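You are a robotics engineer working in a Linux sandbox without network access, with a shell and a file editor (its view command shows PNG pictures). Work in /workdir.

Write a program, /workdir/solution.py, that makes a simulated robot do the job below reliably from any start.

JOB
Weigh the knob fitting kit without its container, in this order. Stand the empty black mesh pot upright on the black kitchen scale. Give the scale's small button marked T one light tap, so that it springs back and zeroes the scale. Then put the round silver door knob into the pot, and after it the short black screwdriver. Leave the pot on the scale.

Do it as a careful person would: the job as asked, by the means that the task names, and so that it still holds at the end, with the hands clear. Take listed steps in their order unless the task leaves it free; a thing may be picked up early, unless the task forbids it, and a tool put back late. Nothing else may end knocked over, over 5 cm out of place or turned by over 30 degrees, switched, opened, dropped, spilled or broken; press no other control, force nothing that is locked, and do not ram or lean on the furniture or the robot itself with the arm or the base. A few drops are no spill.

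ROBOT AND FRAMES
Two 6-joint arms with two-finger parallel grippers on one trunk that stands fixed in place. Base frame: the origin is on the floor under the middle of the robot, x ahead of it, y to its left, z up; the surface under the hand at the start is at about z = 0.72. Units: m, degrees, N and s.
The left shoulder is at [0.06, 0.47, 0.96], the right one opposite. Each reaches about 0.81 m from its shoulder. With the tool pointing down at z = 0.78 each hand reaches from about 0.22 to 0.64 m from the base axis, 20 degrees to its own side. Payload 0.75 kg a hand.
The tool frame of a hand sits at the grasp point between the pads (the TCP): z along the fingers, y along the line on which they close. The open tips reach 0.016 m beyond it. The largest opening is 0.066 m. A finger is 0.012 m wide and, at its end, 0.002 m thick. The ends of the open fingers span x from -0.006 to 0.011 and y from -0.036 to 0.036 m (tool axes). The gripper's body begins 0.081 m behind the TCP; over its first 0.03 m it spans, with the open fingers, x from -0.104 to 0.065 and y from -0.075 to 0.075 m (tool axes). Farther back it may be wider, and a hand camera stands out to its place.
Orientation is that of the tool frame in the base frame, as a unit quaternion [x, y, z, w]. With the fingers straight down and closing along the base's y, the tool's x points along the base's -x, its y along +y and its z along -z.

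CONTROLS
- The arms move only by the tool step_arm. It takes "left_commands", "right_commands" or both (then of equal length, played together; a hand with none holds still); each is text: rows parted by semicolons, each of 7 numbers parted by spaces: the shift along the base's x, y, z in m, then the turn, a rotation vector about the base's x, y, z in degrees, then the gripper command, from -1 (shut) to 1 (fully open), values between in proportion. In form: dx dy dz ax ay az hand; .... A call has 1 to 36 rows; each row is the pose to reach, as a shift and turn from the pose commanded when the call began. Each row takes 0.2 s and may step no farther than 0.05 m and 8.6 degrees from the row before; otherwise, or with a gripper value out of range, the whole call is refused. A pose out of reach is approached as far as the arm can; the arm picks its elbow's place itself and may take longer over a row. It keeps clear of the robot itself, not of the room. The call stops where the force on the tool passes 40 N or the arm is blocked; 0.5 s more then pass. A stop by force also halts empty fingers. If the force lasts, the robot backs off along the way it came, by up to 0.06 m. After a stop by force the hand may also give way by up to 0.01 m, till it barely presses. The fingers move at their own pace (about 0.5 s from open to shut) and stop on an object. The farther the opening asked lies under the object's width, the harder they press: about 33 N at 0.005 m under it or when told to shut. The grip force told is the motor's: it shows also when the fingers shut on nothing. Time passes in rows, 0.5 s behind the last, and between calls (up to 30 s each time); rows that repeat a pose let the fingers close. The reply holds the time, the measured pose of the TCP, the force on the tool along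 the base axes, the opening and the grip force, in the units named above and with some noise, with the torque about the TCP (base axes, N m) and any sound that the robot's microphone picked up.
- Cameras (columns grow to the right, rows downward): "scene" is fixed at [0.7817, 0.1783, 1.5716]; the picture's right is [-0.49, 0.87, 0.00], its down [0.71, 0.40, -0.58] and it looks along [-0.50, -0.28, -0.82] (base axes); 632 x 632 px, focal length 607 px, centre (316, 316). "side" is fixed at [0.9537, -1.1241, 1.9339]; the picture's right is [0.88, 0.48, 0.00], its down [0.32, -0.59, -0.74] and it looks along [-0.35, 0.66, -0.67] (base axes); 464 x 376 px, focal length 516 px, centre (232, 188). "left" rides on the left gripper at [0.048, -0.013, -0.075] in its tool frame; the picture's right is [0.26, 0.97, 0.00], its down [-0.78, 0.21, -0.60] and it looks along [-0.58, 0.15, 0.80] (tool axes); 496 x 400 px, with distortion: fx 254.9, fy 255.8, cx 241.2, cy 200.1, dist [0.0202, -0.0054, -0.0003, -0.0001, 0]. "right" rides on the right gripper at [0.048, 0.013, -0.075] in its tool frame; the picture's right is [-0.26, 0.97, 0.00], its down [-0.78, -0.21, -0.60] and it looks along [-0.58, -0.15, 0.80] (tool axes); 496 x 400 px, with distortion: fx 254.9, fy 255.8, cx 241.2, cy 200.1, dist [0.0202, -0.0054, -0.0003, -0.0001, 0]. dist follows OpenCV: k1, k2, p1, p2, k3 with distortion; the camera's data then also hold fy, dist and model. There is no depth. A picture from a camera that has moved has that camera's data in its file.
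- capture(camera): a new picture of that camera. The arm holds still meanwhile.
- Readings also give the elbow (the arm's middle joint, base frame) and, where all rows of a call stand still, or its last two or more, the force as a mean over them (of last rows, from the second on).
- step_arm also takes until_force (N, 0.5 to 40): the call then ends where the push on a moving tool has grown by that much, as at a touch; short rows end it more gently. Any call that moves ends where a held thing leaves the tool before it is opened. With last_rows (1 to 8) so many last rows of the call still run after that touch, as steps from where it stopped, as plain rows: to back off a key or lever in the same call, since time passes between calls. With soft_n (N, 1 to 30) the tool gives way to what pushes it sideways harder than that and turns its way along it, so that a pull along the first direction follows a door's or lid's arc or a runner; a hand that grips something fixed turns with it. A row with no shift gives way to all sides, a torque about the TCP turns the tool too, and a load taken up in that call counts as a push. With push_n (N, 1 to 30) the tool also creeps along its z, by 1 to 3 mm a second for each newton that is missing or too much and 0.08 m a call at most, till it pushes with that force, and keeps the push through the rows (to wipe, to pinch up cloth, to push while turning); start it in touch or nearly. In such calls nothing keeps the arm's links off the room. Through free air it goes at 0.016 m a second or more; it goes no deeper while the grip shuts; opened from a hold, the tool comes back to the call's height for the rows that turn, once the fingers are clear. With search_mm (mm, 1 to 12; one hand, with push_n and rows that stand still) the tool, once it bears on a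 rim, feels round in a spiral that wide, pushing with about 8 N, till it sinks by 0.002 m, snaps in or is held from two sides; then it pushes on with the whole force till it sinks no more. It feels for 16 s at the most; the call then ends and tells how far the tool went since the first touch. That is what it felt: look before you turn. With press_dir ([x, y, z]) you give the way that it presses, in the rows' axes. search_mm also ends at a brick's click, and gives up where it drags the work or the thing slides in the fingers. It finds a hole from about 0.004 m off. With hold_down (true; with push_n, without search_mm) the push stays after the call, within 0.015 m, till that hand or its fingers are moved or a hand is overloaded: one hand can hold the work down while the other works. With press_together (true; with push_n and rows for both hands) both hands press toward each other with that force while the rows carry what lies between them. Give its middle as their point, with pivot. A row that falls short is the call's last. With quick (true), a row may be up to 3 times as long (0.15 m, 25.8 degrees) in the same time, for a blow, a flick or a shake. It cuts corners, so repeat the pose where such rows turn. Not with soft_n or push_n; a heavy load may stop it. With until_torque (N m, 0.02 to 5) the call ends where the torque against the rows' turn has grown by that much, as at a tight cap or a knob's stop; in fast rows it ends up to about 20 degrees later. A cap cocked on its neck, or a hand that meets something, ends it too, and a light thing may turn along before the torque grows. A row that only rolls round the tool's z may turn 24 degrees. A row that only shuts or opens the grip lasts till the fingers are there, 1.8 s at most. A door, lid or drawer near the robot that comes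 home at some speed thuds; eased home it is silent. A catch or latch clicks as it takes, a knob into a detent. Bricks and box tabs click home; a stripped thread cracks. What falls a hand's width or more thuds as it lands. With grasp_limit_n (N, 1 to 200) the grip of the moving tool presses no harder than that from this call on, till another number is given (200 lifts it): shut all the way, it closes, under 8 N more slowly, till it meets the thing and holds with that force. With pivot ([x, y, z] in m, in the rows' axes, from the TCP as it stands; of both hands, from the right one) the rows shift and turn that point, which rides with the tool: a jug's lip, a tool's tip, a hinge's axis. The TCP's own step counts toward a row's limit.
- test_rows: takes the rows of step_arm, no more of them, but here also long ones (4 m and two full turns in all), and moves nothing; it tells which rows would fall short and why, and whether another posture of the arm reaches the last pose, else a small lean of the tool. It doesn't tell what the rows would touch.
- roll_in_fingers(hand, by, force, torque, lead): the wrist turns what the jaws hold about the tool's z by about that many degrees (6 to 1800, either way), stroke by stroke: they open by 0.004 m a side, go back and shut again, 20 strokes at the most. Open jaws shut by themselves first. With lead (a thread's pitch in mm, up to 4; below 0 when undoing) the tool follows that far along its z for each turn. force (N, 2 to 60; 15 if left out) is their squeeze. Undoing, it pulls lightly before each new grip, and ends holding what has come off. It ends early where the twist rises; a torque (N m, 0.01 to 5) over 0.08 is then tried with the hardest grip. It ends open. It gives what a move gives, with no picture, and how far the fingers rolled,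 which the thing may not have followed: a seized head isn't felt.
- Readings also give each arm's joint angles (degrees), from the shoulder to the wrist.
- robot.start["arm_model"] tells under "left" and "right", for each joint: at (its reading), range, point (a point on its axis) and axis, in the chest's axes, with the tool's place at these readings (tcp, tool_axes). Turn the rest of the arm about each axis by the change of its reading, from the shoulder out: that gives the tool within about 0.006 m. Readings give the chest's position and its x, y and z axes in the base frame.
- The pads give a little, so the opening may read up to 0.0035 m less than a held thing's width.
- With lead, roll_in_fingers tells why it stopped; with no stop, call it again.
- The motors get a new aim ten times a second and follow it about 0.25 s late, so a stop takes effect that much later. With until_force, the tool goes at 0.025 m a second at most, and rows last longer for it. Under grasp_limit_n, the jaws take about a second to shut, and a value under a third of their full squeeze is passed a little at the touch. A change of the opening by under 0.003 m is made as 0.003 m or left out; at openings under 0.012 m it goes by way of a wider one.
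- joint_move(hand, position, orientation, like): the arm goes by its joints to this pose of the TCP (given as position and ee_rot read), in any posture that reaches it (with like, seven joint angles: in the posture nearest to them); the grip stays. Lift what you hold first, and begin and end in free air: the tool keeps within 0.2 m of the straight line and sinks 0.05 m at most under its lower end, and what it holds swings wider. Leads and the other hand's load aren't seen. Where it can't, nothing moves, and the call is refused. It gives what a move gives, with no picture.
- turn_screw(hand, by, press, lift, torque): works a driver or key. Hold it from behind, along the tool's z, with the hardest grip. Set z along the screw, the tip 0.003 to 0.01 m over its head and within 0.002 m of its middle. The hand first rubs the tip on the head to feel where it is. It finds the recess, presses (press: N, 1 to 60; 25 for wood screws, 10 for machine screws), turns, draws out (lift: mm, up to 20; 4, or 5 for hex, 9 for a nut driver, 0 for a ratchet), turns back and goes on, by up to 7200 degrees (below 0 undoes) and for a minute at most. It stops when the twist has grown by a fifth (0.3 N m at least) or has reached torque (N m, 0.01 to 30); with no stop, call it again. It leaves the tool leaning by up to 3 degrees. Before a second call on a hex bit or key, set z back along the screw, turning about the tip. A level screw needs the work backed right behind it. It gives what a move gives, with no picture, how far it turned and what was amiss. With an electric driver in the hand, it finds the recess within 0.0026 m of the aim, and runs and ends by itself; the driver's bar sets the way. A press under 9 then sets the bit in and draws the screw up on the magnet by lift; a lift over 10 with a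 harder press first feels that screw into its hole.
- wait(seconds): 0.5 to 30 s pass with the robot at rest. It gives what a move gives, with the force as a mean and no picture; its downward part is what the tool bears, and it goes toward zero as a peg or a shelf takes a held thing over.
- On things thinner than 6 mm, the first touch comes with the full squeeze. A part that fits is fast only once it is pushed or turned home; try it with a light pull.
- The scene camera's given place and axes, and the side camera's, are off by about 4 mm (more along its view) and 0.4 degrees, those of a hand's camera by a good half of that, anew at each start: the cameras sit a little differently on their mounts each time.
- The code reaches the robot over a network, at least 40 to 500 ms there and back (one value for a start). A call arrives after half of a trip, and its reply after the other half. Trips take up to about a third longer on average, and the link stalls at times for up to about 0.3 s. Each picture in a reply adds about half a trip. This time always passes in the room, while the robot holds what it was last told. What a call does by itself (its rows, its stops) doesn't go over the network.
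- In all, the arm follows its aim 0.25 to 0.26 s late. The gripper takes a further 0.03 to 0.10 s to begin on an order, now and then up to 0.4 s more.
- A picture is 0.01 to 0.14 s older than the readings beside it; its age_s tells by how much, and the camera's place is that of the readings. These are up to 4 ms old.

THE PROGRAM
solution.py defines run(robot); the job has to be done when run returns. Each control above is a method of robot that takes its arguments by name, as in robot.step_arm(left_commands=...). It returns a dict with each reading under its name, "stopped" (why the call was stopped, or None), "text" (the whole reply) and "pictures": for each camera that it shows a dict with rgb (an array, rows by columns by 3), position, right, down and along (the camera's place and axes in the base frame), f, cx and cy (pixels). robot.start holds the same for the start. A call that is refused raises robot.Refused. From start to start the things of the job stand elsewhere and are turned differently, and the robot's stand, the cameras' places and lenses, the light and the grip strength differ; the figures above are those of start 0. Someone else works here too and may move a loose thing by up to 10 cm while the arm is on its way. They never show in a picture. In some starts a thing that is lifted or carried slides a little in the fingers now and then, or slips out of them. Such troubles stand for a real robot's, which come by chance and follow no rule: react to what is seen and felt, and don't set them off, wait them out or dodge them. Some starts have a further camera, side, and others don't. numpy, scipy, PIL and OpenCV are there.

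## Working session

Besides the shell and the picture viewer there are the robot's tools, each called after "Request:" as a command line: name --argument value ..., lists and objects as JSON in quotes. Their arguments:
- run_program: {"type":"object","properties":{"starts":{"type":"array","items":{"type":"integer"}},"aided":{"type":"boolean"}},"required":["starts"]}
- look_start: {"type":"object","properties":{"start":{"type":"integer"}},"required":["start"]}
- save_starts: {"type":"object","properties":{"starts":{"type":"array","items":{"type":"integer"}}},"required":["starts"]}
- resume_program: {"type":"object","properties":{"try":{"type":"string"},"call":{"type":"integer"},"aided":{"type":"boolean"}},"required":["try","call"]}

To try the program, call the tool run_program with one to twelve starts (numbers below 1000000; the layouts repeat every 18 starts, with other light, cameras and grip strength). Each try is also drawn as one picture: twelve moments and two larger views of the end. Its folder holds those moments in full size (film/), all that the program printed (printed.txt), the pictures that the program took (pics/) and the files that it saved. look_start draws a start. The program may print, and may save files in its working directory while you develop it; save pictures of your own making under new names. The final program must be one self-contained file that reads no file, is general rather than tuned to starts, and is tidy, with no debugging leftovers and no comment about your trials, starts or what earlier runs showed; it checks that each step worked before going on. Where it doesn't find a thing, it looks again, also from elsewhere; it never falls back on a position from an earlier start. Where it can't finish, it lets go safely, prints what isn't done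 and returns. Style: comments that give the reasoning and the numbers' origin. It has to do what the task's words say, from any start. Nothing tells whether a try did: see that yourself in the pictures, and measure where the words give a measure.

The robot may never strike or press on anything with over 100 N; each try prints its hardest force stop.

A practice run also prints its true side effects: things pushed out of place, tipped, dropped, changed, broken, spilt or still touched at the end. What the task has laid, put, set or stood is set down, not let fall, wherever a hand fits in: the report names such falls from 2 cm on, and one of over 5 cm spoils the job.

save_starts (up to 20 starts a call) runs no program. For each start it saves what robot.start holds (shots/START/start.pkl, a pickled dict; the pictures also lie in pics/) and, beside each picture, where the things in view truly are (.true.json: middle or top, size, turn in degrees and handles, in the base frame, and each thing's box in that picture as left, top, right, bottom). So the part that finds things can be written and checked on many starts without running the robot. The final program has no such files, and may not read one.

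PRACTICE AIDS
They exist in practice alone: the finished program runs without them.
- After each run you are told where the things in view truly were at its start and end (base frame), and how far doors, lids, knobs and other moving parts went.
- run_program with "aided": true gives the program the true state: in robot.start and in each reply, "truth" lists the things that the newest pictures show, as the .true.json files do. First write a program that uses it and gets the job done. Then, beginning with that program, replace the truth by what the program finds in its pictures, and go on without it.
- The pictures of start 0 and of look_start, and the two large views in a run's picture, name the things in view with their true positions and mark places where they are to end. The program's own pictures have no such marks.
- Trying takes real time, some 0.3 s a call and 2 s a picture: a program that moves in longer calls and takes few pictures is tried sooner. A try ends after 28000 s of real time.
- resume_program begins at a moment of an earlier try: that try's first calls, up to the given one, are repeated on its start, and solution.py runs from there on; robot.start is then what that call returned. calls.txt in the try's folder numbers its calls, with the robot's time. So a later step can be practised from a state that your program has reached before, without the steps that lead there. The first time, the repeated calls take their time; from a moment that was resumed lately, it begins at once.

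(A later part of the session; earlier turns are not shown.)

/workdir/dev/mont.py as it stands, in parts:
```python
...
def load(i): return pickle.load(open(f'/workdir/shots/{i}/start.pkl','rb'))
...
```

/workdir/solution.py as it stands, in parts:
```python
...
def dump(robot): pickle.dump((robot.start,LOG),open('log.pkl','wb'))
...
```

View /workdir/dev/v.png

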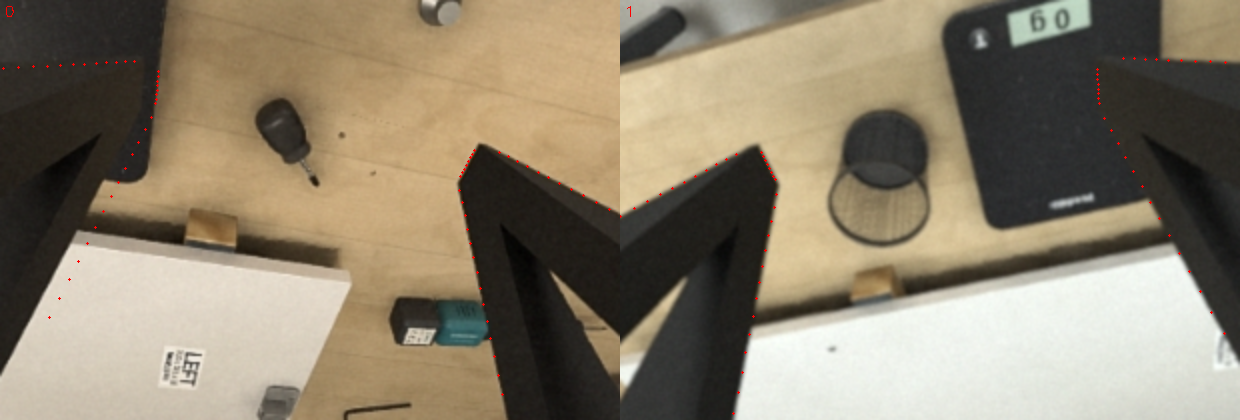

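```bash
cd /workdir; mkdir -p src; cat > src/a_geometry.py <<'E'
"""Weigh a door knob and a screwdriver in a mesh pot on a kitchen scale."""
import copy

import cv2
import numpy as np
from scipy.ndimage import map_coordinates, maximum_filter
from scipy.optimize import least_squares
from scipy.spatial.transform import Rotation

# ---------------------------------------------------------------- kinematics

UP = np.array([0.0, 0.0, 1.0])
SHOULDER = {"left": np.array([0.06, 0.47, 0.96]), "right": np.array([0.06, -0.47, 0.96])}
# Link lengths from the robot's arm model; the upper arm is cranked by 11.3 degrees.
UPPER_ARM, FOREARM, WRIST_TO_TCP, CRANK = 0.3059, 0.3, 0.1998, np.radians(11.31)
# The wrist reaches 0.606 m; the rest is kept for what friction and calibration add.
REACH = 0.588


def turn_y(angle):
    c, s = np.cos(angle), np.sin(angle)
    return np.array([[c, 0, s], [0, 1, 0], [-s, 0, c]])


def turn_z(angle):
    c, s = np.cos(angle), np.sin(angle)
    return np.array([[c, -s, 0], [s, c, 0], [0, 0, 1]])


def level(angle):
    """The horizontal unit vector with this heading."""
    return np.array([np.cos(angle), np.sin(angle), 0.0])


def bearing(side, point):
    """The heading from an arm's shoulder to a point."""
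    away = point - SHOULDER[side]
    return np.arctan2(away[1], away[0])


def hand_axes(heading, lean=0.0):
    """Tool axes with the jaws closing across the heading and the camera looking along it.

    The fingers point down, and forward along the heading by the lean.
    """
    return turn_z(heading) @ turn_y(np.pi - lean)


def forward(side, joints):
    """The TCP and the tool's axes at six joint angles."""
    waist = turn_z(joints[0])
    forearm = waist @ turn_y(joints[1] + joints[2])
    axes = forearm @ turn_z(joints[3]) @ turn_y(joints[4]) @ turn_z(joints[5])
    elbow = SHOULDER[side] + UPPER_ARM * (waist @ turn_y(joints[1] + CRANK))[:, 2]
    return elbow + FOREARM * forearm[:, 2] + WRIST_TO_TCP * axes[:, 2], axes


def wrist_from_shoulder(side, tcp, axes):
    return tcp - WRIST_TO_TCP * axes[:, 2] - SHOULDER[side]


def inverse(side, tcp, axes):
    """The joint angles for a tool pose, with the elbow up and the wrist bent down."""
    wrist = wrist_from_shoulder(side, tcp, axes)
    cosine = (wrist @ wrist - UPPER_ARM**2 - FOREARM**2) / (2 * UPPER_ARM * FOREARM)
    bend = np.arccos(np.clip(cosine, -1, 1))
    waist = np.arctan2(wrist[1], wrist[0])
    upper = (np.arctan2(np.hypot(wrist[0], wrist[1]), wrist[2])
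             - np.arctan2(FOREARM * np.sin(bend), UPPER_ARM + FOREARM * np.cos(bend)))
    hand = (turn_z(waist) @ turn_y(upper + bend)).T @ axes
    return np.array([waist, upper - CRANK, bend + CRANK, np.arctan2(hand[1, 2], hand[0, 2]),
                     np.arccos(np.clip(hand[2, 2], -1, 1)), np.arctan2(hand[2, 1], -hand[2, 0])])


def reachable(side, tcp, axes):
    """Whether the pose leaves a margin to full stretch, joint stops and a straight wrist."""
    joints = np.degrees(inverse(side, tcp, axes))
    return (np.linalg.norm(wrist_from_shoulder(side, tcp, axes)) <= REACH
            and joints[1] < 65 and joints[2] < 150 and abs(joints[3]) < 110
            and 18 < joints[4] < 120 and abs(joints[5]) < 165)


def turn_between(first, second):
    """The rotation vector, in base axes, that takes the first axes to the second."""
    return Rotation.from_matrix(second @ first.T).as_rotvec()

E
cat > src/c_arm.py <<'E'

# ---------------------------------------------------------------- arms

MAX_OPENING = 0.066
# What the joints rest short of their aim (reading less command, degrees) after moving
# in the negative (first row) and positive direction: friction over stiffness, measured
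# from the readings. The arm goes on refining these values as it works.
FRICTION_LAG = np.radians([[0.45, 1.3, 1.0, 1.0, 0.4, 0.5], [-0.45, -0.7, -0.1, -1.0, -0.4, -0.5]])
# Joint errors under this are left alone: each is worth about 0.4 mm at the fingertips.
JOINT_SLACK = np.radians([0.04, 0.04, 0.08, 0.15, 0.12, 0.3])


class Arm:
    """One arm, steered in its own calibrated frame with its joint friction fed forward."""

    def __init__(self, robot, side):
        self.robot, self.side = robot, side
        self.offsets = np.zeros(6)   # true joint angles less their readings
        self.mount = np.zeros(3)     # true camera place less the given one, in tool axes
        self.lag = FRICTION_LAG.copy()
        self.opening = MAX_OPENING
        self.note(robot.start)
        self.command = forward(side, self.joints)
        self.goal = self.pose()

    def note(self, reply):
        self.reply = reply
        axes = Rotation.from_quat(reply[self.side + "_ee_rot"]).as_matrix()
        self.joints = inverse(self.side, np.array(reply[self.side + "_position"]), axes)
        self.width = reply[self.side + "_grip_width"]

    def pose(self):
        """Where the TCP and the tool's axes truly are."""
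        return forward(self.side, self.joints + self.offsets)

    def look(self):
        picture = self.robot.capture(camera=self.side)["pictures"][self.side]
        return HandView(picture, self.side, self.width, self.offsets, self.mount)

    def route(self, tcp, axes, step):
        """Poses along a straight line to the given one, turned as the wrist's joints allow.

        Blending the tilt and the last joint's angle apart keeps that joint off its stops.
        """
        start_tcp, start_axes = self.goal
        rolls = [inverse(self.side, *pose)[5] for pose in (self.goal, (tcp, axes))]
        turn = max(abs(rolls[1] - rolls[0]), np.linalg.norm(turn_between(start_axes, axes)))
        count = int(max(np.linalg.norm(tcp - start_tcp) / step, turn / np.radians(6))) + 1
        poses = []
        for part in np.arange(1, count + 1) / count:
            point = start_tcp + part * (tcp - start_tcp)
            along = start_axes[:, 2] + part * (axes[:, 2] - start_axes[:, 2])
            frame = hand_axes(np.arctan2(along[1], along[0]),
                              np.arctan2(np.hypot(along[0], along[1]), -along[2]))
            roll = rolls[0] + part * (rolls[1] - rolls[0]) - inverse(self.side, point, frame)[5]
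            poses.append((point, frame @ turn_z(roll)))
        return poses

    def commands_for(self, poses):
        """The commands that bring the readings to these poses, and each joint's last direction."""
        wanted = self.joints.copy()
        lag = self.joints - inverse(self.side, *self.command)
        way = np.zeros(6, int)
        commands = []
        for pose in poses:
            change = inverse(self.side, *pose) - self.offsets - wanted
            moves = np.abs(change) > JOINT_SLACK
            way[moves] = np.sign(change[moves])
            wanted[moves] += change[moves]
            lag = np.where(moves, np.where(way > 0, self.lag[1], self.lag[0]), lag)
            joints = wanted - lag
            joints[2] = max(joints[2], CRANK + np.radians(12))   # never quite stretched
            commands.append(forward(self.side, joints))
        return commands, way

    def send(self, commands, **stops):
        """Play the commands as rows; False if the robot ended the call before the last."""
        path, last = [], self.command
        for tcp, axes in commands:
            # A row may step 0.05 m and 8.6 degrees, so longer steps are split.
            turn = turn_between(last[1], axes)
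            count = int(max(np.linalg.norm(tcp - last[0]) / 0.049, np.linalg.norm(turn) / 0.148)) + 1
            path += [(last[0] + part * (tcp - last[0]),
                      Rotation.from_rotvec(part * turn).as_matrix() @ last[1])
                     for part in np.arange(1, count + 1) / count]
            last = (tcp, axes)
        grip = 2 * self.opening / MAX_OPENING - 1
        for first in range(0, len(path), 36):
            rows = [[*(tcp - self.command[0]), *np.degrees(turn_between(self.command[1], axes)), grip]
                    for tcp, axes in path[first:first + 36]]
            text = ";".join(" ".join(f"{value:.5f}" for value in row) for row in rows)
            self.note(self.robot.step_arm(**{self.side + "_commands": text}, **stops))
            self.command = path[first:first + 36][-1]
            if self.reply["stopped"] or "out of reach" in self.reply["text"]:
                return False
        return True

    def follow(self, poses, **stops):
        """Go through these poses in one sweep; False if the arm was stopped on the way."""
        commands, way = self.commands_for(poses)
        if not self.send(commands, **stops):
            # The robot now aims near where it stands, not at the last row.
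            self.command = forward(self.side, self.joints)
            self.goal = self.pose()
            return False
        self.goal = poses[-1]
        lag = np.clip(self.joints - inverse(self.side, *self.command), -0.06, 0.06)
        self.lag[0, way < 0] = lag[way < 0]
        self.lag[1, way > 0] = lag[way > 0]
        return True

    def move(self, tcp, axes=None, within=0.006, step=0.03, **stops):
        """Move to a pose and correct until the TCP is within this distance of it."""
        axes = self.goal[1] if axes is None else axes
        if not self.follow(self.route(tcp, axes, step), **stops):
            return False
        for _ in range(8):
            if np.linalg.norm(self.pose()[0] - tcp) < within:
                break
            if not self.follow([(tcp, axes)]):
                return False
        return True

    def grip(self, opening, **limits):
        """Set the jaws and wait for them; a row that only moves them lasts till they are there."""
        self.opening = opening
        self.send([self.command] * 2, **limits)
E
cat > dev/e3.py <<'E'
import pickle
np.set_printoptions(precision=2, suppress=True, linewidth=160)
def run(robot):
    out=open('ctl.txt','w')
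    for side,sg in(('left',1),('right',-1)):
        A=Arm(robot,side); f0=A.follow
        def f(poses,**k):
            r=f0(poses,**k); p,R=A.pose(); az=turn_z(bearing(side,p)).T
            print('  n%d'%len(poses),r,'err',az@(p-poses[-1][0])*1e3,'rot',np.degrees(az@turn_between(poses[-1][1],R)),'lag',np.degrees(A.joints-inverse(side,*A.command)),'F',A.reply[side+'_wrist_force'],file=out); return r
        A.follow=f
        p=np.array([.45,sg*.08,.93]); R=hand_axes(bearing(side,p),.2)
        for d,w,st in[((0,0,0),.001,.03),((0,0,-.04),.001,.01),((.003,.003,-.05),.001,.01),((0,-.003,-.06),.001,.01),((0,-.003,-.10),.001,.005),((0,-.003,-.05),.001,.005),((0,0,-.05),.001,.005)]:
            print(side,d,file=out); A.move(p+d,R,w,st)
        if side=='left':
            print('until force',file=out)
            for uf in(1.5,2,3,4):
                A.move(p,R,.003); A.move(p-[0,0,.02],R,.003,.01); r=A.move(p-[0,0,.08],R,.1,.003,until_force=uf); print(uf,r,A.reply['stopped'],A.pose()[0]-p,file=out)
                if not r: print(A.reply['text'].split('\n')[:2],file=out); A.send([A.command]); print('after',A.pose()[0]*1e3-A.goal[0]*1e3,file=out)
            print('roll',file=out); A.move(p,hand_axes(bearing(side,p)+2.6,-.2),.001); A.move(p,hand_axes(bearing(side,p)-2.6,-.2),.001)
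        A.move(np.array([.33,sg*.45,1.]),hand_axes(0))
E
cat src/a_geometry.py src/c_arm.py dev/e3.py > solution.py
```

```text
(no output)
```

Request:
run_program --starts '[0]'

```text
start 0: the program ran to its end; ended at 167 s after 139 calls; force stops 0; side effects: none; picture: runs/004_start0/film.png
truly, at the start (base frame, m): pen pot middle [0.513, -0.312, 0.769], turned -76.0 degrees; kitchen scale pan top [0.468, -0.1, 0.738], turned -90.0 degrees; kitchen scale tare button middle [0.364, -0.155, 0.739], slid to -0.0 (shut 0.0, open 0.002); spare door knob middle [0.522, 0.129, 0.734], turned 123.0 degrees; stubby screwdriver middle [0.395, 0.149, 0.736], turned -160.0 degrees; kitchen scale middle [0.45, -0.1, 0.729], turned -90.0 degrees
truly, at the end (base frame, m): pen pot middle [0.513, -0.312, 0.769], turned -76.0 degrees; kitchen scale pan top [0.468, -0.1, 0.738], turned -90.0 degrees; kitchen scale tare button middle [0.364, -0.155, 0.739], slid to -0.0 (shut 0.0, open 0.002); spare door knob middle [0.522, 0.129, 0.734], turned 123.0 degrees; stubby screwdriver middle [0.395, 0.149, 0.736], turned -160.0 degrees; screwdriver bit holder middle [0.647, 0.48, 0.741], turned to 0.0 degrees (shut 0.0, open 360.0); sponge middle [0.45, 0.74, 0.736]; cordless screwdriver middle [0.661, 0.386, 0.741], turned 8.0 degrees
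truly, parts that move: kitchen scale tare button slides from 0 (shut) to 2 (open) mm: -0 at the start, -0 to -0 on the way, -0 at the end; screwdriver bit holder turns from 0 (shut) to 360 (open) degrees: 0 at the start, 0 to 0 on the way, 0 at the end
```

```bash
cd /workdir; cat runs/004_start0/ctl.txt | tr -s ' ' | cut -c1-150
```

```text
left (0, 0, 0)
 n9 True err [ 1.27 -0.71 2.3 ] rot [-1.96 -0.03 0.02] lag [ 0.22 -0.51 0.25 -1.19 0.95 0.51] F [-15.0, 14.2, -1.9]
 n1 True err [2.83 0.28 2. ] rot [-0.57 -0.34 -0.09] lag [ 0.71 1.62 -0.99 -1.68 1.2 0.97] F [5.9, -4.7, -2.3]
 n1 True err [ 0. -0.85 -2.6 ] rot [-0.06 0.25 -0.15] lag [ 0.65 1.9 -1.02 -1.76 1.18 1.08] F [16.8, -16.3, 1.4]
 n1 True err [-0.42 1.42 -3.2 ] rot [0.12 0.34 0.13] lag [ 0.32 2.19 -0.9 -1.54 1.16 0.92] F [13.2, -13.4, -2.0]
 n1 True err [1.34 0.49 3. ] rot [ 0.18 -0.65 -0.06] lag [ 0.64 1.89 0.28 -1.5 0.81 1. ] F [1.9, -0.4, -7.3]
 n1 True err [-2.18 -2.06 2.4 ] rot [ 0.06 0.55 -0.14] lag [ 0.4 -0.69 0.02 -1.1 0.55 0.85] F [-12.0, 12.7, -1.3]
 n1 True err [-2.12 -0.57 -2.8 ] rot [-0.15 0.46 -0.16] lag [ 0.32 -0.71 -0.49 -1.38 1.14 1.17] F [2.3, -3.7, 5.9]
 n1 True err [ 1.07 1.62 -0.8 ] rot [ 0.25 -0.24 -0.01] lag [ 0.4 -0.6 0.31 -1.52 0.82 1.03] F [-16.4, 14.7, -3.3]
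 n1 True err [ 0.71 -0.99 1.2 ] rot [ 0.15 -0.28 -0.02] lag [ 0.48 1.79 0.25 -0.92 0.39 0.79] F [7.2, -7.0, -5.8]
left (0, 0, -0.04)
 n5 True err [-1.84 -0.85 -0.8 ] rot [-0.39 -0.25 0.18] lag [ 0.36 -1.21 0.59 -1.32 0.31 0.94] F [3.3, -3.7, 5.7]
 n1 True err [-3.32 0.36 -7.1 ] rot [-0.11 0.61 0.1 ] lag [ 0.4 -1.06 1.36 -1.64 -0.21 0.98] F [-16.2, 15.0, -0.8]
 n1 True err [1.13 0.71 2.8 ] rot [ 0.06 -0.07 -0.03] lag [ 0.53 1.81 0.77 -1.47 0.28 1.05] F [-0.4, 0.4, -9.0]
 n1 True err [1.91 0.49 4.1 ] rot [ 0.02 -0.58 -0.03] lag [ 0.58 1.55 0.28 -1.51 0.28 1.05] F [17.8, -18.2, -1.4]
 n1 True err [-1.77 -0.5 -1.6 ] rot [ 0.01 0.03 -0.03] lag [ 0.53 -1.31 1.04 -1.5 -0.16 0.94] F [2.9, -2.6, 6.7]
 n1 True err [-1.77 -0.64 -5.5 ] rot [-0.02 0.4 0.01] lag [ 0.3 -1.06 1.39 -1.52 -0.18 0.9 ] F [-16.2, 14.8, -1.8]
 n1 True err [ 0.92 -0.49 2.4 ] rot [-0. -0.22 -0.04] lag [ 0.25 1.71 1.12 -1.52 -0.03 0.95] F [-1.2, 0.8, -8.9]
 n1 True err [ 0.92 0.21 -0.5 ] rot [ 0.23 0.12 -0.01] lag [ 0.18 -0.76 0.58 -1.26 0.55 0.85] F [-13.8, 13.9, -0.8]
 n1 True err [ 1.2 0.92 -0.4 ] rot [-0.2 -0.06 -0.06] lag [ 0.37 1.95 0.24 -1.59 0.6 1.29] F [3.1, -4.9, -7.2]
left (0.003, 0.003, -0.05)
 n2 True err [2.05 0.48 2.2 ] rot [ 0.12 -0.28 0.23] lag [ 0.36 -0.66 -0.33 -1.5 0.79 1.18] F [2.5, -3.2, 5.8]
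 n1 True err [0.44 1.13 0.3 ] rot [ 0.19 -0.03 -0.27] lag [ 0.44 2. -0.47 -1.45 0.85 0.83] F [16.6, -17.7, -2.2]
 n1 True err [0.15 0.56 0.1 ] rot [ 0.14 -0.18 -0.39] lag [ 0.57 1.91 -0.3 -1.53 0.53 1.49] F [12.2, -11.7, -3.3]
left (0, -0.003, -0.06)
 n2 True err [4.1 0.02 3.8 ] rot [-0.12 -0.89 0.16] lag [ 0.6 -0.66 0.47 -1.53 0.6 1.39] F [-11.9, 13.2, 1.1]
 n1 True err [-1.34 -0.36 -1.7 ] rot [-0.14 0.35 0.21] lag [ 0.57 -0.59 -0.14 -1.54 0.08 1.32] F [3.0, -2.8, 4.2]
 n1 True err [-0.28 -0.85 0.6 ] rot [-0.2 0.2 0.2] lag [ 0.53 1.94 0.27 -1.6 0.34 1.31] F [-0.7, 1.6, -8.4]
 n1 True err [ 0.92 -0.91 1.5 ] rot [-0.22 -0.05 0.2 ] lag [ 0.53 1.96 -0.52 -1.7 0.88 1.32] F [14.9, -15.7, -2.8]
 n1 True err [ 0. -0.71 0. ] rot [-0.22 -0.05 0.2 ] lag [ 0.56 1.9 -0.45 -1.9 0.79 1.35] F [17.4, -17.8, -3.1]
left (0, -0.003, -0.1)
 n9 True err [-2.05 -0.22 0.1 ] rot [ 0.09 -0.18 0.08] lag [ 0.5 -1.17 0.51 -1.75 0.15 1.27] F [3.6, -2.9, 5.6]
 n1 True err [-3.75 1.05 -5.4 ] rot [0.15 0.59 0.02] lag [ 0.41 -1.06 1.11 -1.73 -0.27 1.45] F [-11.4, 10.4, 2.7]
 n1 True err [-0.42 -1.28 3.3 ] rot [-0.03 0.14 -0.04] lag [ 0.47 1.62 0.93 -1.47 0.32 1.4 ] F [-0.1, 1.3, -9.1]
 n1 True err [-0.7 -1.14 2.4 ] rot [ 0.01 0.03 -0.03] lag [ 0.28 -1.38 0.61 -1.41 0.41 1.37] F [1.9, -4.1, 5.2]
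 n1 True err [-1.98 0.28 -2.7 ] rot [-0.07 0.5 0.11] lag [ 0.33 -1.23 1.13 -1.53 0.55 1.46] F [-11.9, 10.4, 3.6]
 n1 True err [1.55 0.71 1.8 ] rot [-0.18 -0.16 0.2 ] lag [ 0.6 1.67 0.68 -1.65 0.79 1.49] F [-0.6, 0.9, -9.0]
 n1 True err [ 3.25 -0.13 3.8 ] rot [-0.26 -0.82 0.04] lag [ 0.68 1.48 0.3 -2.07 0.47 1.66] F [18.1, -17.3, -3.7]
 n1 True err [-3.54 0.27 -3.7 ] rot [ 0.37 0.43 -0.21] lag [ 0.59 -1.32 1.2 -1.65 -0.05 1.43] F [-6.9, 7.4, 2.4]
 n1 True err [-4.31 -0.09 -5. ] rot [ 0.22 0.75 -0.08] lag [ 0.24 -1.26 1.52 -1.2 -0.19 1.36] F [-6.3, 7.0, 2.9]
left (0, -0.003, -0.05)
 n10 True err [ 1.91 -0.06 1.6 ] rot [-0.31 -0.2 0.45] lag [ 0.32 1.64 0.93 -1.46 0.02 1.19] F [-1.3, 0.4, -9.0]
 n1 True err [2.26 0.57 2.3 ] rot [ 0.02 -0.22 -0.29] lag [ 0.67 1.82 0.45 -1.71 0.81 1.22] F [3.6, -3.3, -5.8]
 n1 True err [3.39 0.15 4. ] rot [-0.01 -0.73 -0.29] lag [ 0.71 1.78 -0.18 -1.74 0.75 1.77] F [18.6, -16.7, -1.5]
 n1 True err [ 0.07 -0.78 0.3 ] rot [-0.09 -0.37 0.21] lag [ 0.64 1.57 0.26 -1.69 0.25 1.49] F [18.1, -17.6, -0.6]
left (0, 0, -0.05)
 n1 True err [ 1.06 -0.49 2.4 ] rot [ 0.12 -0.28 0.23] lag [ 0.2 1.66 0.04 -1.49 0.09 0.79] F [16.6, -16.9, -2.9]
 n1 True err [-4.03 0.07 -4. ] rot [0.14 0.85 0.28] lag [ 0.13 -1.26 0.73 -1.22 0.18 0.36] F [-3.2, 3.4, 3.1]
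 n1 True err [-0.35 0.64 -2. ] rot [ 0.06 0.28 -0.29] lag [ 0.2 -1.02 0.86 -1.24 0.86 0.73] F [-14.3, 12.9, 0.1]
 n1 True err [ 2.26 -0.7 1.3 ] rot [-0.34 -0.35 0.19] lag [ 0.68 1.81 0.45 -1.57 0.73 1.44] F [-0.5, 0.1, -9.1]
 n1 True err [ 3.96 -0.28 6.1 ] rot [ 0.08 -1.05 0.08] lag [ 0.57 1.55 0.13 -1.58 0.56 1.3 ] F [17.4, -16.9, -2.1]
 n1 True err [-1.55 1.84 -1.4 ] rot [0.19 0.12 0.35] lag [ 0.31 -1.41 0.67 -1.44 -0.18 1.16] F [0.6, -1.7, 4.1]
 n1 True err [-3.54 -0.43 -5.3 ] rot [-0.15 1.08 -0.26] lag [ 0.71 -1.08 1.18 -1.46 0.24 1.1 ] F [-11.0, 13.0, 1.1]
 n1 True err [ 1.63 -0.35 0.5 ] rot [-0.25 -0.31 0.3 ] lag [ 0.71 1.65 0.95 -1.8 0.68 1.24] F [1.4, -0.3, -7.7]
 n1 True err [1.27 0.28 2.6 ] rot [-0.03 -0.22 0.22] lag [ 0.7 1.59 0.27 -1.79 0.47 1.24] F [4.7, -3.5, -5.9]
until force
 n2 True err [ 0.92 0.49 -1. ] rot [ 0.06 -0.43 0.23] lag [ 0.69 1.52 1.33 -1.69 -0.27 1.21] F [0.7, 0.5, -8.9]
 n3 True err [ 0.57 -0.14 0.1 ] rot [0.25 0.02 0.14] lag [ 0.56 -0.95 0.01 -1.47 0.83 1.1 ] F [3.5, -2.7, 5.9]
 n20 False err [-1.7 0.28 45.9 ] rot [-0.01 0.65 0.11] lag [0. 0. 0. 0. 0. 0.] F [-10.3, 10.2, -3.6]
1.5 False stopped in row 6 (left hand): the force on the tool changed by as much as was asked; the commanded pose now lies on the row's line, as far a
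['time_s: 55.1', 'left_position: [0.449, 0.0814, 0.8959]']
after [ 0.1 -0. 0.2]
 n2 True err [4.95 1.12 5.4 ] rot [ 0.12 -0.54 0.08] lag [ 0.05 2.05 -0.56 0.11 0.55 0.07] F [0.1, 0.2, -8.5]
 n1 True err [ 5.34 -4.55 8.6 ] rot [ 0.08 -1.2 -0.44] lag [ 0.2 2.05 -1.48 0.08 1.12 0.01] F [20.1, -18.9, 1.4]
 n1 True err [-0.2 -2.33 0.8 ] rot [ 0.11 -0.07 -0.49] lag [ 0.05 1.92 -1.41 0.05 1.1 0.32] F [18.6, -18.6, 1.2]
 n3 True err [-1.34 -0.35 -3.4 ] rot [ 0.12 0.44 -0.24] lag [-0.02 -0.75 -1.14 0.08 1.09 0.25] F [1.7, -3.2, 6.8]
 n1 True err [ 0.64 -0.21 -0.8 ] rot [ 0.06 -0.07 -0.03] lag [-0.06 2.17 -0.61 0.06 0.96 0.06] F [-0.6, -0.5, -8.4]
 n20 False err [ 0.64 0.07 59.3 ] rot [-0.01 -0.23 0.07] lag [ 0. 0. 0. -0. -0. -0.] F [8.7, -10.5, 3.1]
2 False stopped in row 2 (left hand): the force on the tool changed by as much as was asked; the commanded pose now lies on the row's line, as far alo
['time_s: 62.2', 'left_position: [0.4505, 0.0796, 0.9093]']
after [ 0.5 0.6 -0.1]
 n1 True err [-1.15 5.17 0.4 ] rot [ 1.14 -0.62 0.08] lag [ 0.13 1.44 0.67 -0.26 -0.61 -0.1 ] F [0.5, -0.2, -7.4]
 n1 True err [-1.82 3.26 2.4 ] rot [ 0.65 -0.32 0.03] lag [ 0.31 -1.49 1.53 0.41 -1.05 0.03] F [-15.5, 15.1, -4.4]
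 n1 True err [-0.21 -0.64 1.4 ] rot [ 0.15 -0.28 -0.02] lag [ 0.19 -1.81 1.84 0.58 -1.33 -0.07] F [-15.8, 16.7, -3.1]
 n3 True err [ -3.53 -1. -10. ] rot [-0.37 0.63 0.08] lag [-0.04 -1.6 0.38 0.2 -0.01 0.11] F [2.2, -2.5, 6.6]
 n1 True err [2.46 5.35 6.9 ] rot [ 1.46 -0.14 -0.15] lag [-0.01 1.55 0.32 -0.28 -0.05 -0.04] F [1.5, -0.2, -8.6]
 n1 True err [ 2.12 -0.28 5.7 ] rot [-0.17 -0.78 0.16] lag [ 0.21 1.18 0.02 0.05 -0.07 -0.05] F [17.5, -16.8, -0.1]
 n1 True err [-0.99 -1.28 -1.3 ] rot [-0.12 -0.01 0.21] lag [ 0.07 -1.75 0.55 0.14 -0.4 -0.26] F [2.9, -1.3, 5.9]
 n20 False err [-1.62 -1.35 53.4 ] rot [-0.42 0.52 1.06] lag [ 0. -0. 0. 0. 0. 0.] F [-10.6, 9.6, -4.0]
3 False stopped in row 3 (left hand): the force on the tool changed by as much as was asked; the commanded pose now lies on the row's line, as far alo
['time_s: 71.4', 'left_position: [0.4479, 0.0802, 0.9034]']
after [ 1.1 -0. 4.2]
 n1 True err [ 2.05 -0.49 -4.6 ] rot [-0.28 0.71 1.33] lag [-0.09 2.37 -0.94 0.2 0.74 -0.3 ] F [-1.1, 0.6, -8.4]
 n1 True err [3.75 0.77 7.3 ] rot [-0.06 -0.48 0.32] lag [-0. 2.6 -1.19 0.21 0.97 -0.54] F [-0.1, -0.3, -8.5]
 n1 True err [2.76 0.91 5.5 ] rot [ 0.02 -0.58 -0.03] lag [ 0.3 2.59 -2.16 0.21 1.36 -0.16] F [18.9, -19.4, 1.9]
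 n1 True err [-0.28 0.14 -0.3 ] rot [-0.08 -0.01 -0.15] lag [ 0.36 2.54 -2. 0.09 1.25 -0.06] F [18.7, -18.7, 0.7]
 n3 True err [ -3.32 0.36 -15. ] rot [-0.02 2. -0.31] lag [ 0.43 -0.26 -1.93 0.11 1.69 0.12] F [2.8, -1.9, 6.7]
 n1 True err [-0.57 0.14 -0.7 ] rot [-0.28 -0.05 0.81] lag [ 0.49 2.46 -1.63 0.07 1.4 0.5 ] F [12.0, -12.9, -2.5]
 n20 False err [ 0.28 -0.42 60.1 ] rot [-0.32 -0.47 0.4 ] lag [-0. 0. 0. -0. 0. 0.] F [-0.3, 1.3, -1.4]
4 False stopped in row 1 (left hand): the force on the tool changed by as much as was asked; the commanded pose now lies on the row's line, as far alo
['time_s: 79.7', 'left_position: [0.4499, 0.0795, 0.9101]']
after [ 0. -0.1 -0. ]
roll
 n25 True err [-2.74 -2.91 -1.1 ] rot [ 1.01 2.62 -0.24] lag [-0.72 1.17 -3.56 1.38 4.43 -0.55] F [-17.8, 15.7, -3.8]
 n1 True err [-2.05 0.35 -0.6 ] rot [-0.39 2.49 0.38] lag [-0.58 3.97 -4.68 1.24 5.09 -1.2 ] F [13.8, -13.8, -1.6]
 n1 True err [-0.78 -8.71 2.5 ] rot [-0.21 0.81 -0.9 ] lag [-0.34 3.8 -4.62 1.25 5.08 -1.31] F [20.4, -18.7, 1.9]
 n1 True err [-1.19 -2.2 2.9 ] rot [-0.11 0.62 -0.31] lag [-0.77 3.56 -4.27 1.32 4.78 -1.23] F [6.5, -7.7, -3.9]
 n1 True err [-0.42 -0.57 3. ] rot [-0.21 0.38 -0.21] lag [-0.74 3.56 -4.26 1.18 4.55 -1.06] F [17.7, -16.8, 1.1]
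 n1 True err [-1.17 4.32 2.6 ] rot [ 1.17 0.65 -0.36] lag [-0.71 3.6 -4.37 0.93 4.83 -1.1 ] F [6.0, -6.7, -3.9]
 n1 True err [-1.48 -0.64 2.4 ] rot [ 0.34 0.68 -0.27] lag [-0.53 3.54 -4.18 1.65 4.74 -1.32] F [17.6, -15.3, 0.0]
 n1 True err [-1.34 -1.49 2.7 ] rot [-0.22 0.6 -0.39] lag [-0.8 3.53 -4.17 1.44 4.72 -0.99] F [18.0, -17.7, 1.2]
 n1 True err [-1.41 1.56 2.7 ] rot [ 0.34 0.58 -0.1 ] lag [-0.75 3.47 -4.11 1.32 4.64 -1.24] F [11.8, -10.6, -1.4]
 n49 True err [-3.61 0.36 -0.7 ] rot [-2.12 0.98 -0.68] lag [ 0.36 1.01 -3.22 -1.19 4.15 0.74] F [-12.0, 13.2, -2.3]
 n1 True err [-3.32 -0.64 -0.2 ] rot [ 0.23 1.18 -2. ] lag [ 0.33 1. -3.28 -1.37 4.47 1.6 ] F [-12.7, 15.4, -2.4]
 n1 True err [-2.12 -0.43 -0.7 ] rot [ 0.11 0.83 -0.06] lag [ 0.28 1.19 -3.48 -1.32 4.35 1.67] F [0.4, -1.3, 3.2]
 n1 True err [-2.65 7.75 0.9 ] rot [0.17 0.59 0.98] lag [-0.03 3.26 -3.35 -1.21 4.16 1.4 ] F [17.5, -18.2, 0.0]
 n1 True err [-3.45 -6.97 -1. ] rot [-2.29 0.7 1.02] lag [ 0.36 0.82 -2.98 -0.81 4.01 1. ] F [3.9, -2.9, 4.8]
 n1 True err [-3.53 -0.71 -1. ] rot [-0.1 0.95 -0.3 ] lag [ 0.3 0.74 -2.77 -1.54 4.21 1.14] F [-13.9, 17.3, -4.4]
 n1 True err [-2.4 0.71 -0.6 ] rot [0.17 0.73 0.06] lag [ 0.34 0.78 -2.79 -1.41 4.16 1.69] F [-15.0, 17.3, -3.7]
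 n1 True err [-2.26 0.85 -0.8 ] rot [0.25 0.79 0.18] lag [ 0.31 0.88 -2.93 -1.31 4.28 1.54] F [-14.1, 16.5, -3.0]
 n1 True err [-2.76 -1.21 -0.8 ] rot [-0.26 0.84 0.5 ] lag [ 0.26 3.34 -3.46 -1.05 4.34 1.24] F [5.8, -6.7, -6.9]
 n28 True err [-3.6 -1.39 5.1 ] rot [ 1.1 -3.71 0.57] lag [-1.2 -0.02 -1.34 0.23 1.02 -0.33] F [13.6, -2.0, 1.1]
 n1 True err [-11.04 1.76 1.1 ] rot [ 0.05 -0.69 1.95] lag [-0.87 -1.85 -0.63 0.29 0.8 -0.49] F [-6.0, 0.0, -2.6]
 n1 True err [-2.99 -3.68 -2.2 ] rot [-0.16 0.56 -0.8 ] lag [-0.3 -1.95 -0.1 0.07 0.94 -0.31] F [-10.8, 2.3, -5.8]
right (0, 0, 0)
 n10 True err [-0.99 0.99 -3. ] rot [-0.44 0.06 0.61] lag [-0.22 -0.76 1.68 0.62 -0.16 0.18] F [-14.5, -15.9, -2.5]
 n1 True err [ 0.99 0.71 -2.3 ] rot [ 1.03 -0.25 -0.37] lag [ 0.17 -0.63 1.95 0.07 -1.04 -0.6 ] F [-15.4, -14.9, -3.7]
 n1 True err [-0.78 0.07 -1.6 ] rot [ 0.09 0.25 -0.11] lag [-0.24 1.37 2.1 0.69 -1.02 -0.42] F [-1.8, -3.1, -8.2]
 n1 True err [-0.35 0.21 -0.6 ] rot [-0.03 0.29 0.03] lag [-0.19 1.53 1.9 0.59 -0.72 -0.49] F [2.8, 2.7, -5.7]
right (0, 0, -0.04)
 n5 True err [-3.46 0.07 -4. ] rot [-0.05 0.55 -0.01] lag [-0.19 -0.74 0.81 0.56 -0.41 -0.44] F [3.4, 3.2, 6.9]
 n1 True err [-1.13 0.14 -1.9 ] rot [0.03 0.14 0.04] lag [-0.22 -0.77 2.31 0.66 -1.26 -0.55] F [-15.3, -14.4, -2.2]
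 n1 True err [-0.14 0.28 1.2 ] rot [0.03 0.14 0.04] lag [-0.2 -0.75 2.07 0.66 -0.87 -0.53] F [-15.2, -14.7, -3.2]
 n1 True err [ 0. 0. -1.6] rot [-0.06 -0.07 0.03] lag [-0.2 -0.69 1.05 0.56 -0.78 -0.49] F [1.6, 1.7, 4.3]
 n1 True err [ 0.42 0.28 -0.9 ] rot [-0.1 -0.18 0.03] lag [-0.15 1.55 2.23 0.5 -1.24 -0.42] F [-1.4, -1.5, -8.8]
 n1 True err [ 0.29 -1.41 0.7 ] rot [-0.15 -0.02 -0.13] lag [ 0.07 1.53 2.1 0.45 -1.13 -0.41] F [-2.3, -1.5, -8.4]
 n1 True err [-1.7 0.85 -1. ] rot [ 0.13 0.35 -0.1 ] lag [-0.18 1.47 1.3 0.18 -1.08 -0.37] F [16.9, 17.1, -1.3]
 n1 True err [0.78 0.64 0. ] rot [ 0.35 -0.36 -0.29] lag [ 0.03 -0.84 2.28 0.4 -1.25 -0.34] F [-14.5, -14.3, -1.1]
 n1 True err [1.06 0.21 0.7 ] rot [ 0.19 -0.42 -0.16] lag [-0.22 -0.95 2.39 0.88 -1.55 -0.43] F [-14.0, -13.1, -1.2]
right (0.003, 0.003, -0.05)
 n2 True err [-1.06 -1.2 -0.3 ] rot [-0.2 0.49 -0.03] lag [-0.24 -0.82 2.16 0.67 -0.65 -0.47] F [-14.8, -15.4, 1.1]
 n1 True err [ 0.35 0.49 -0.2 ] rot [ 0.22 -0.05 -0.2 ] lag [-0.23 1.6 1.26 0.38 -0.71 -0.37] F [17.4, 16.4, -2.1]
right (0, -0.003, -0.06)
 n2 True err [ 0.78 -0.21 0.7 ] rot [ 0.01 -0.11 0.4 ] lag [-0.03 1.64 1.07 0.82 -0.67 -0.33] F [17.4, 18.4, -2.0]
 n1 True err [ 0.71 -0.56 0.4 ] rot [-0.1 -0.18 0.03] lag [-0.26 1.6 1.02 0.59 -0.83 -0.62] F [10.3, 10.4, -3.3]
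right (0, -0.003, -0.1)
 n9 True err [-1.41 -0.01 -0.6 ] rot [-0.06 -0.07 0.03] lag [-0.22 -1.08 1.63 0.63 -1.11 -0.59] F [4.4, 3.7, 6.4]
 n1 True err [-2.12 -0.15 -2.7 ] rot [-0.09 0.45 -0.02] lag [-0.21 -0.98 2.48 0.58 -1.53 -0.52] F [-14.1, -14.9, 1.1]
 n1 True err [0.92 0.07 2.2 ] rot [-0.12 0.07 0.02] lag [-0.18 1.66 1.95 0.55 -0.98 -0.51] F [6.1, 6.7, -6.9]
 n1 True err [1.84 0.29 3.9 ] rot [-0.04 -0.33 0.03] lag [ 0.02 1.45 1.21 0.33 -0.82 -0.57] F [14.9, 17.3, -3.7]
 n1 True err [-0.64 -0.07 -1.1 ] rot [ 0.17 0.09 -0.31] lag [-0.03 -0.95 1.37 0.52 -0.92 -0.4 ] F [3.5, 4.4, 5.6]
 n1 True err [-0.14 0.28 -3.2 ] rot [ 0.31 0.16 -0.19] lag [-0.33 -0.63 1.95 0.73 -1.01 -0.64] F [-14.8, -15.4, 0.7]
 n1 True err [-1.06 -0.22 -1. ] rot [ 0.17 0.46 -0.1 ] lag [-0.42 1.82 1.8 1.02 -1.07 -0.68] F [-0.6, -0.7, -9.0]
 n1 True err [-0.07 0.78 1.8 ] rot [-0.15 0.07 0.28] lag [-0.29 1.69 1.22 0.88 -0.57 -0.71] F [13.7, 12.8, -4.2]
 n1 True err [-0.85 0.42 -1.6 ] rot [-0.29 0.01 0.26] lag [ 0.11 -0.96 1.58 0.69 -0.91 -0.59] F [3.7, 4.4, 5.3]
right (0, -0.003, -0.05)
 n10 True err [-0.2 -1.49 0.3 ] rot [ 0.26 0.05 -0.19] lag [-0.14 1.67 1.93 0.64 -0.97 -0.76] F [-2.5, -0.8, -10.0]
 n1 True err [ 0.08 -1.48 3.2 ] rot [ 0.02 -0.23 -0.07] lag [-0.46 1.35 1.95 0.92 -0.96 -0.71] F [4.5, 3.7, -5.8]
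 n1 True err [0.14 0. 2.7 ] rot [-0.1 -0.18 0.03] lag [-0.42 -1.23 1.91 0.77 -0.94 -0.55] F [-3.3, -5.0, 3.9]
 n1 True err [-0. 0.42 -0.3 ] rot [-0.13 0.08 0.13] lag [-0.37 -1.16 1.87 0.74 -0.82 -0.6 ] F [-1.2, -2.5, 4.8]
right (0, 0, -0.05)
 n1 True err [-2.26 0.28 -2.9 ] rot [-0.07 0.29 0.39] lag [-0.4 -1.24 2.62 0.83 -1.29 -0.71] F [-14.4, -14.7, -0.6]
 n1 True err [ 0.35 0.78 -0.9 ] rot [-0.07 0.29 0.39] lag [-0.34 -0.91 2.18 0.82 -0.89 -0.93] F [-16.4, -17.1, -1.3]
 n1 True err [1.42 0.85 1.7 ] rot [ 0.02 -0.48 0.04] lag [-0.06 1.53 1.54 0.84 -1.13 -0.89] F [17.9, 18.7, -0.8]
 n1 True err [1.2 0.35 1.7 ] rot [-0.16 -0.39 -0.24] lag [ 0.06 -1.03 1.5 0.56 -1.08 -0.48] F [3.7, 4.1, 5.8]
 n1 True err [ 0.07 -0.49 -2.6 ] rot [-0.21 0.13 -0.14] lag [ 0.1 -0.76 1.6 0.36 -1.25 -0.07] F [-3.6, -3.6, 2.5]
 n1 True err [-1.84 -0.43 -1.4 ] rot [-0.03 0.54 -0.22] lag [ 0.04 1.61 1.66 0.29 -0.85 -0.1 ] F [4.9, 6.5, -7.1]
 n1 True err [-1.41 -0.28 0.3 ] rot [ 0.1 0.24 -0.21] lag [ 0.01 1.46 1.75 0.43 -0.91 -0.19] F [3.2, 3.6, -7.0]
 n1 True err [-0.77 1.63 0.9 ] rot [0.24 0.05 0.06] lag [-0.31 -0.95 2.33 0.62 -0.82 -0.38] F [-12.0, -13.6, 0.3]
 n1 True err [-0.14 -0.99 0.5 ] rot [-0.06 -0.07 0.03] lag [ 0.01 -1.06 2.44 0.88 -0.98 -0.44] F [-11.6, -11.4, 1.6]
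 n14 True err [ 4.29 -1.79 13.8 ] rot [-0.25 -2.05 -0.11] lag [-0.18 0.39 -0.15 0.62 -0.15 -0.91] F [13.6, 0.8, 2.3]
 n1 True err [-4.14 -2.03 1. ] rot [-0.08 0.58 -0.34] lag [-0.68 -1.51 0.07 0.21 -0.01 -0.9 ] F [1.5, -0.4, 6.4]
```

```bash
cd /workdir; grep -m1 "stopped in row" runs/004_start0/ctl.txt
cat > dev/e4.py <<'E'
import pickle
def run(robot):
    out={}
    side='right'; A=Arm(robot,side)
    p=np.array([.45,-.10,.88]); R=hand_axes(bearing(side,p),.25)
    rep=robot.joint_move(hand=side,position=list(p),orientation=list(Rotation.from_matrix(R).as_quat()),like=A.reply[side+'_joint angles']); A.note(rep); A.command=(p,R); print(rep['text'].split('\n')[0])
    q0=inverse(side,p,R); q=q0.copy(); log=[]
    def go(q,tag,n=1):
        A.send([forward(side,q)]*n); log.append((tag,np.degrees(q-q0),np.degrees(A.joints-q0),A.reply[side+'_wrist_force'],A.reply['time_s']))
    for k in range(8): go(q,'still')
    for j,st in((0,.12),(1,.25),(2,.2),(4,.15),(3,.25)):
        for s in [1]*10+[-1]*20+[1]*16+[-1]*6:
            q[j]+=np.radians(s*st); go(q,j)
    pickle.dump(log,open('log.pkl','wb'))
E
cat src/a_geometry.py src/c_arm.py dev/e4.py > solution.py; python3 -c "import matplotlib; print(matplotlib.__version__)"
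```

```text
1.5 False stopped in row 6 (left hand): the force on the tool changed by as much as was asked; the commanded pose now lies on the row's line, as far along as the tool got [-0.    0.   -0.03]Traceback (most recent call last):
  File "<string>", line 1, in <module>
    import matplotlib; print(matplotlib.__version__)
    ^^^^^^^^^^^^^^^^^
ModuleNotFoundError: No module named 'matplotlib'
```

Request:
run_program --starts '[0]' --aided true

```text
start 0: the program ran to its end; ended at 248 s after 269 calls; force stops 0; side effects: none; picture: runs/005_start0/film.png
truly, at the start (base frame, m): pen pot middle [0.513, -0.312, 0.769], turned -76.0 degrees; kitchen scale pan top [0.468, -0.1, 0.738], turned -90.0 degrees; kitchen scale tare button middle [0.364, -0.155, 0.739], slid to -0.0 (shut 0.0, open 0.002); spare door knob middle [0.522, 0.129, 0.734], turned 123.0 degrees; stubby screwdriver middle [0.395, 0.149, 0.736], turned -160.0 degrees; kitchen scale middle [0.45, -0.1, 0.729], turned -90.0 degrees
truly, at the end (base frame, m): pen pot middle [0.513, -0.312, 0.769], turned -76.0 degrees; kitchen scale pan top [0.468, -0.1, 0.738], turned -90.0 degrees; kitchen scale tare button middle [0.364, -0.155, 0.739], slid to -0.0 (shut 0.0, open 0.002); spare door knob middle [0.522, 0.129, 0.734], turned 123.0 degrees; stubby screwdriver middle [0.395, 0.149, 0.736], turned -160.0 degrees; kitchen scale middle [0.45, -0.1, 0.729], turned -90.0 degrees; left door panel middle [0.746, -0.225, 0.78], turned 1.0 degrees; padded batten middle [0.75, 0.045, 0.743], turned -91.0 degrees; padded batten middle [0.75, -0.315, 0.743], turned -89.0 degrees
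truly, parts that move: kitchen scale tare button slides from 0 (shut) to 2 (open) mm: -0 at the start, -0 to -0 on the way, -0 at the end
time_s: 1.8
```

```bash
cd /workdir; python3 - <<'E'
import pickle,numpy as np,cv2
np.set_printoptions(precision=2,suppress=True,linewidth=170)
L=pickle.load(open('runs/005_start0/log.pkl','rb'))
S=np.array([l[2] for l in L if l[0]=='still']); print(S[[0,1,3,7]])
C=np.array([l[1] for l in L]); Q=np.array([l[2] for l in L]); n=len(L)
im=np.full((6*150,n*5+20,3),255,np.uint8)
for j in range(6):
    y=lambda v:int(j*150+75-v*26)
    for v in(-2,-1,0,1,2): cv2.line(im,(0,y(v)),(n*5,y(v)),(225,225,225))
    for k in range(n): cv2.circle(im,(10+5*k,y(C[k,j])),1,(200,0,0),-1); cv2.circle(im,(10+5*k,y(Q[k,j])),2,(0,0,220),-1)
cv2.imwrite('dev/v.png',im)
E
```

```text
[[-0.16  0.43  0.44  0.03  0.82  0.2 ]
 [-0.19  0.39  0.53  0.13  0.63  0.03]
 [-0.17  0.48  0.34  0.13  0.73  0.05]
 [-0.13  0.56  0.17  0.06  0.72  0.11]]
```

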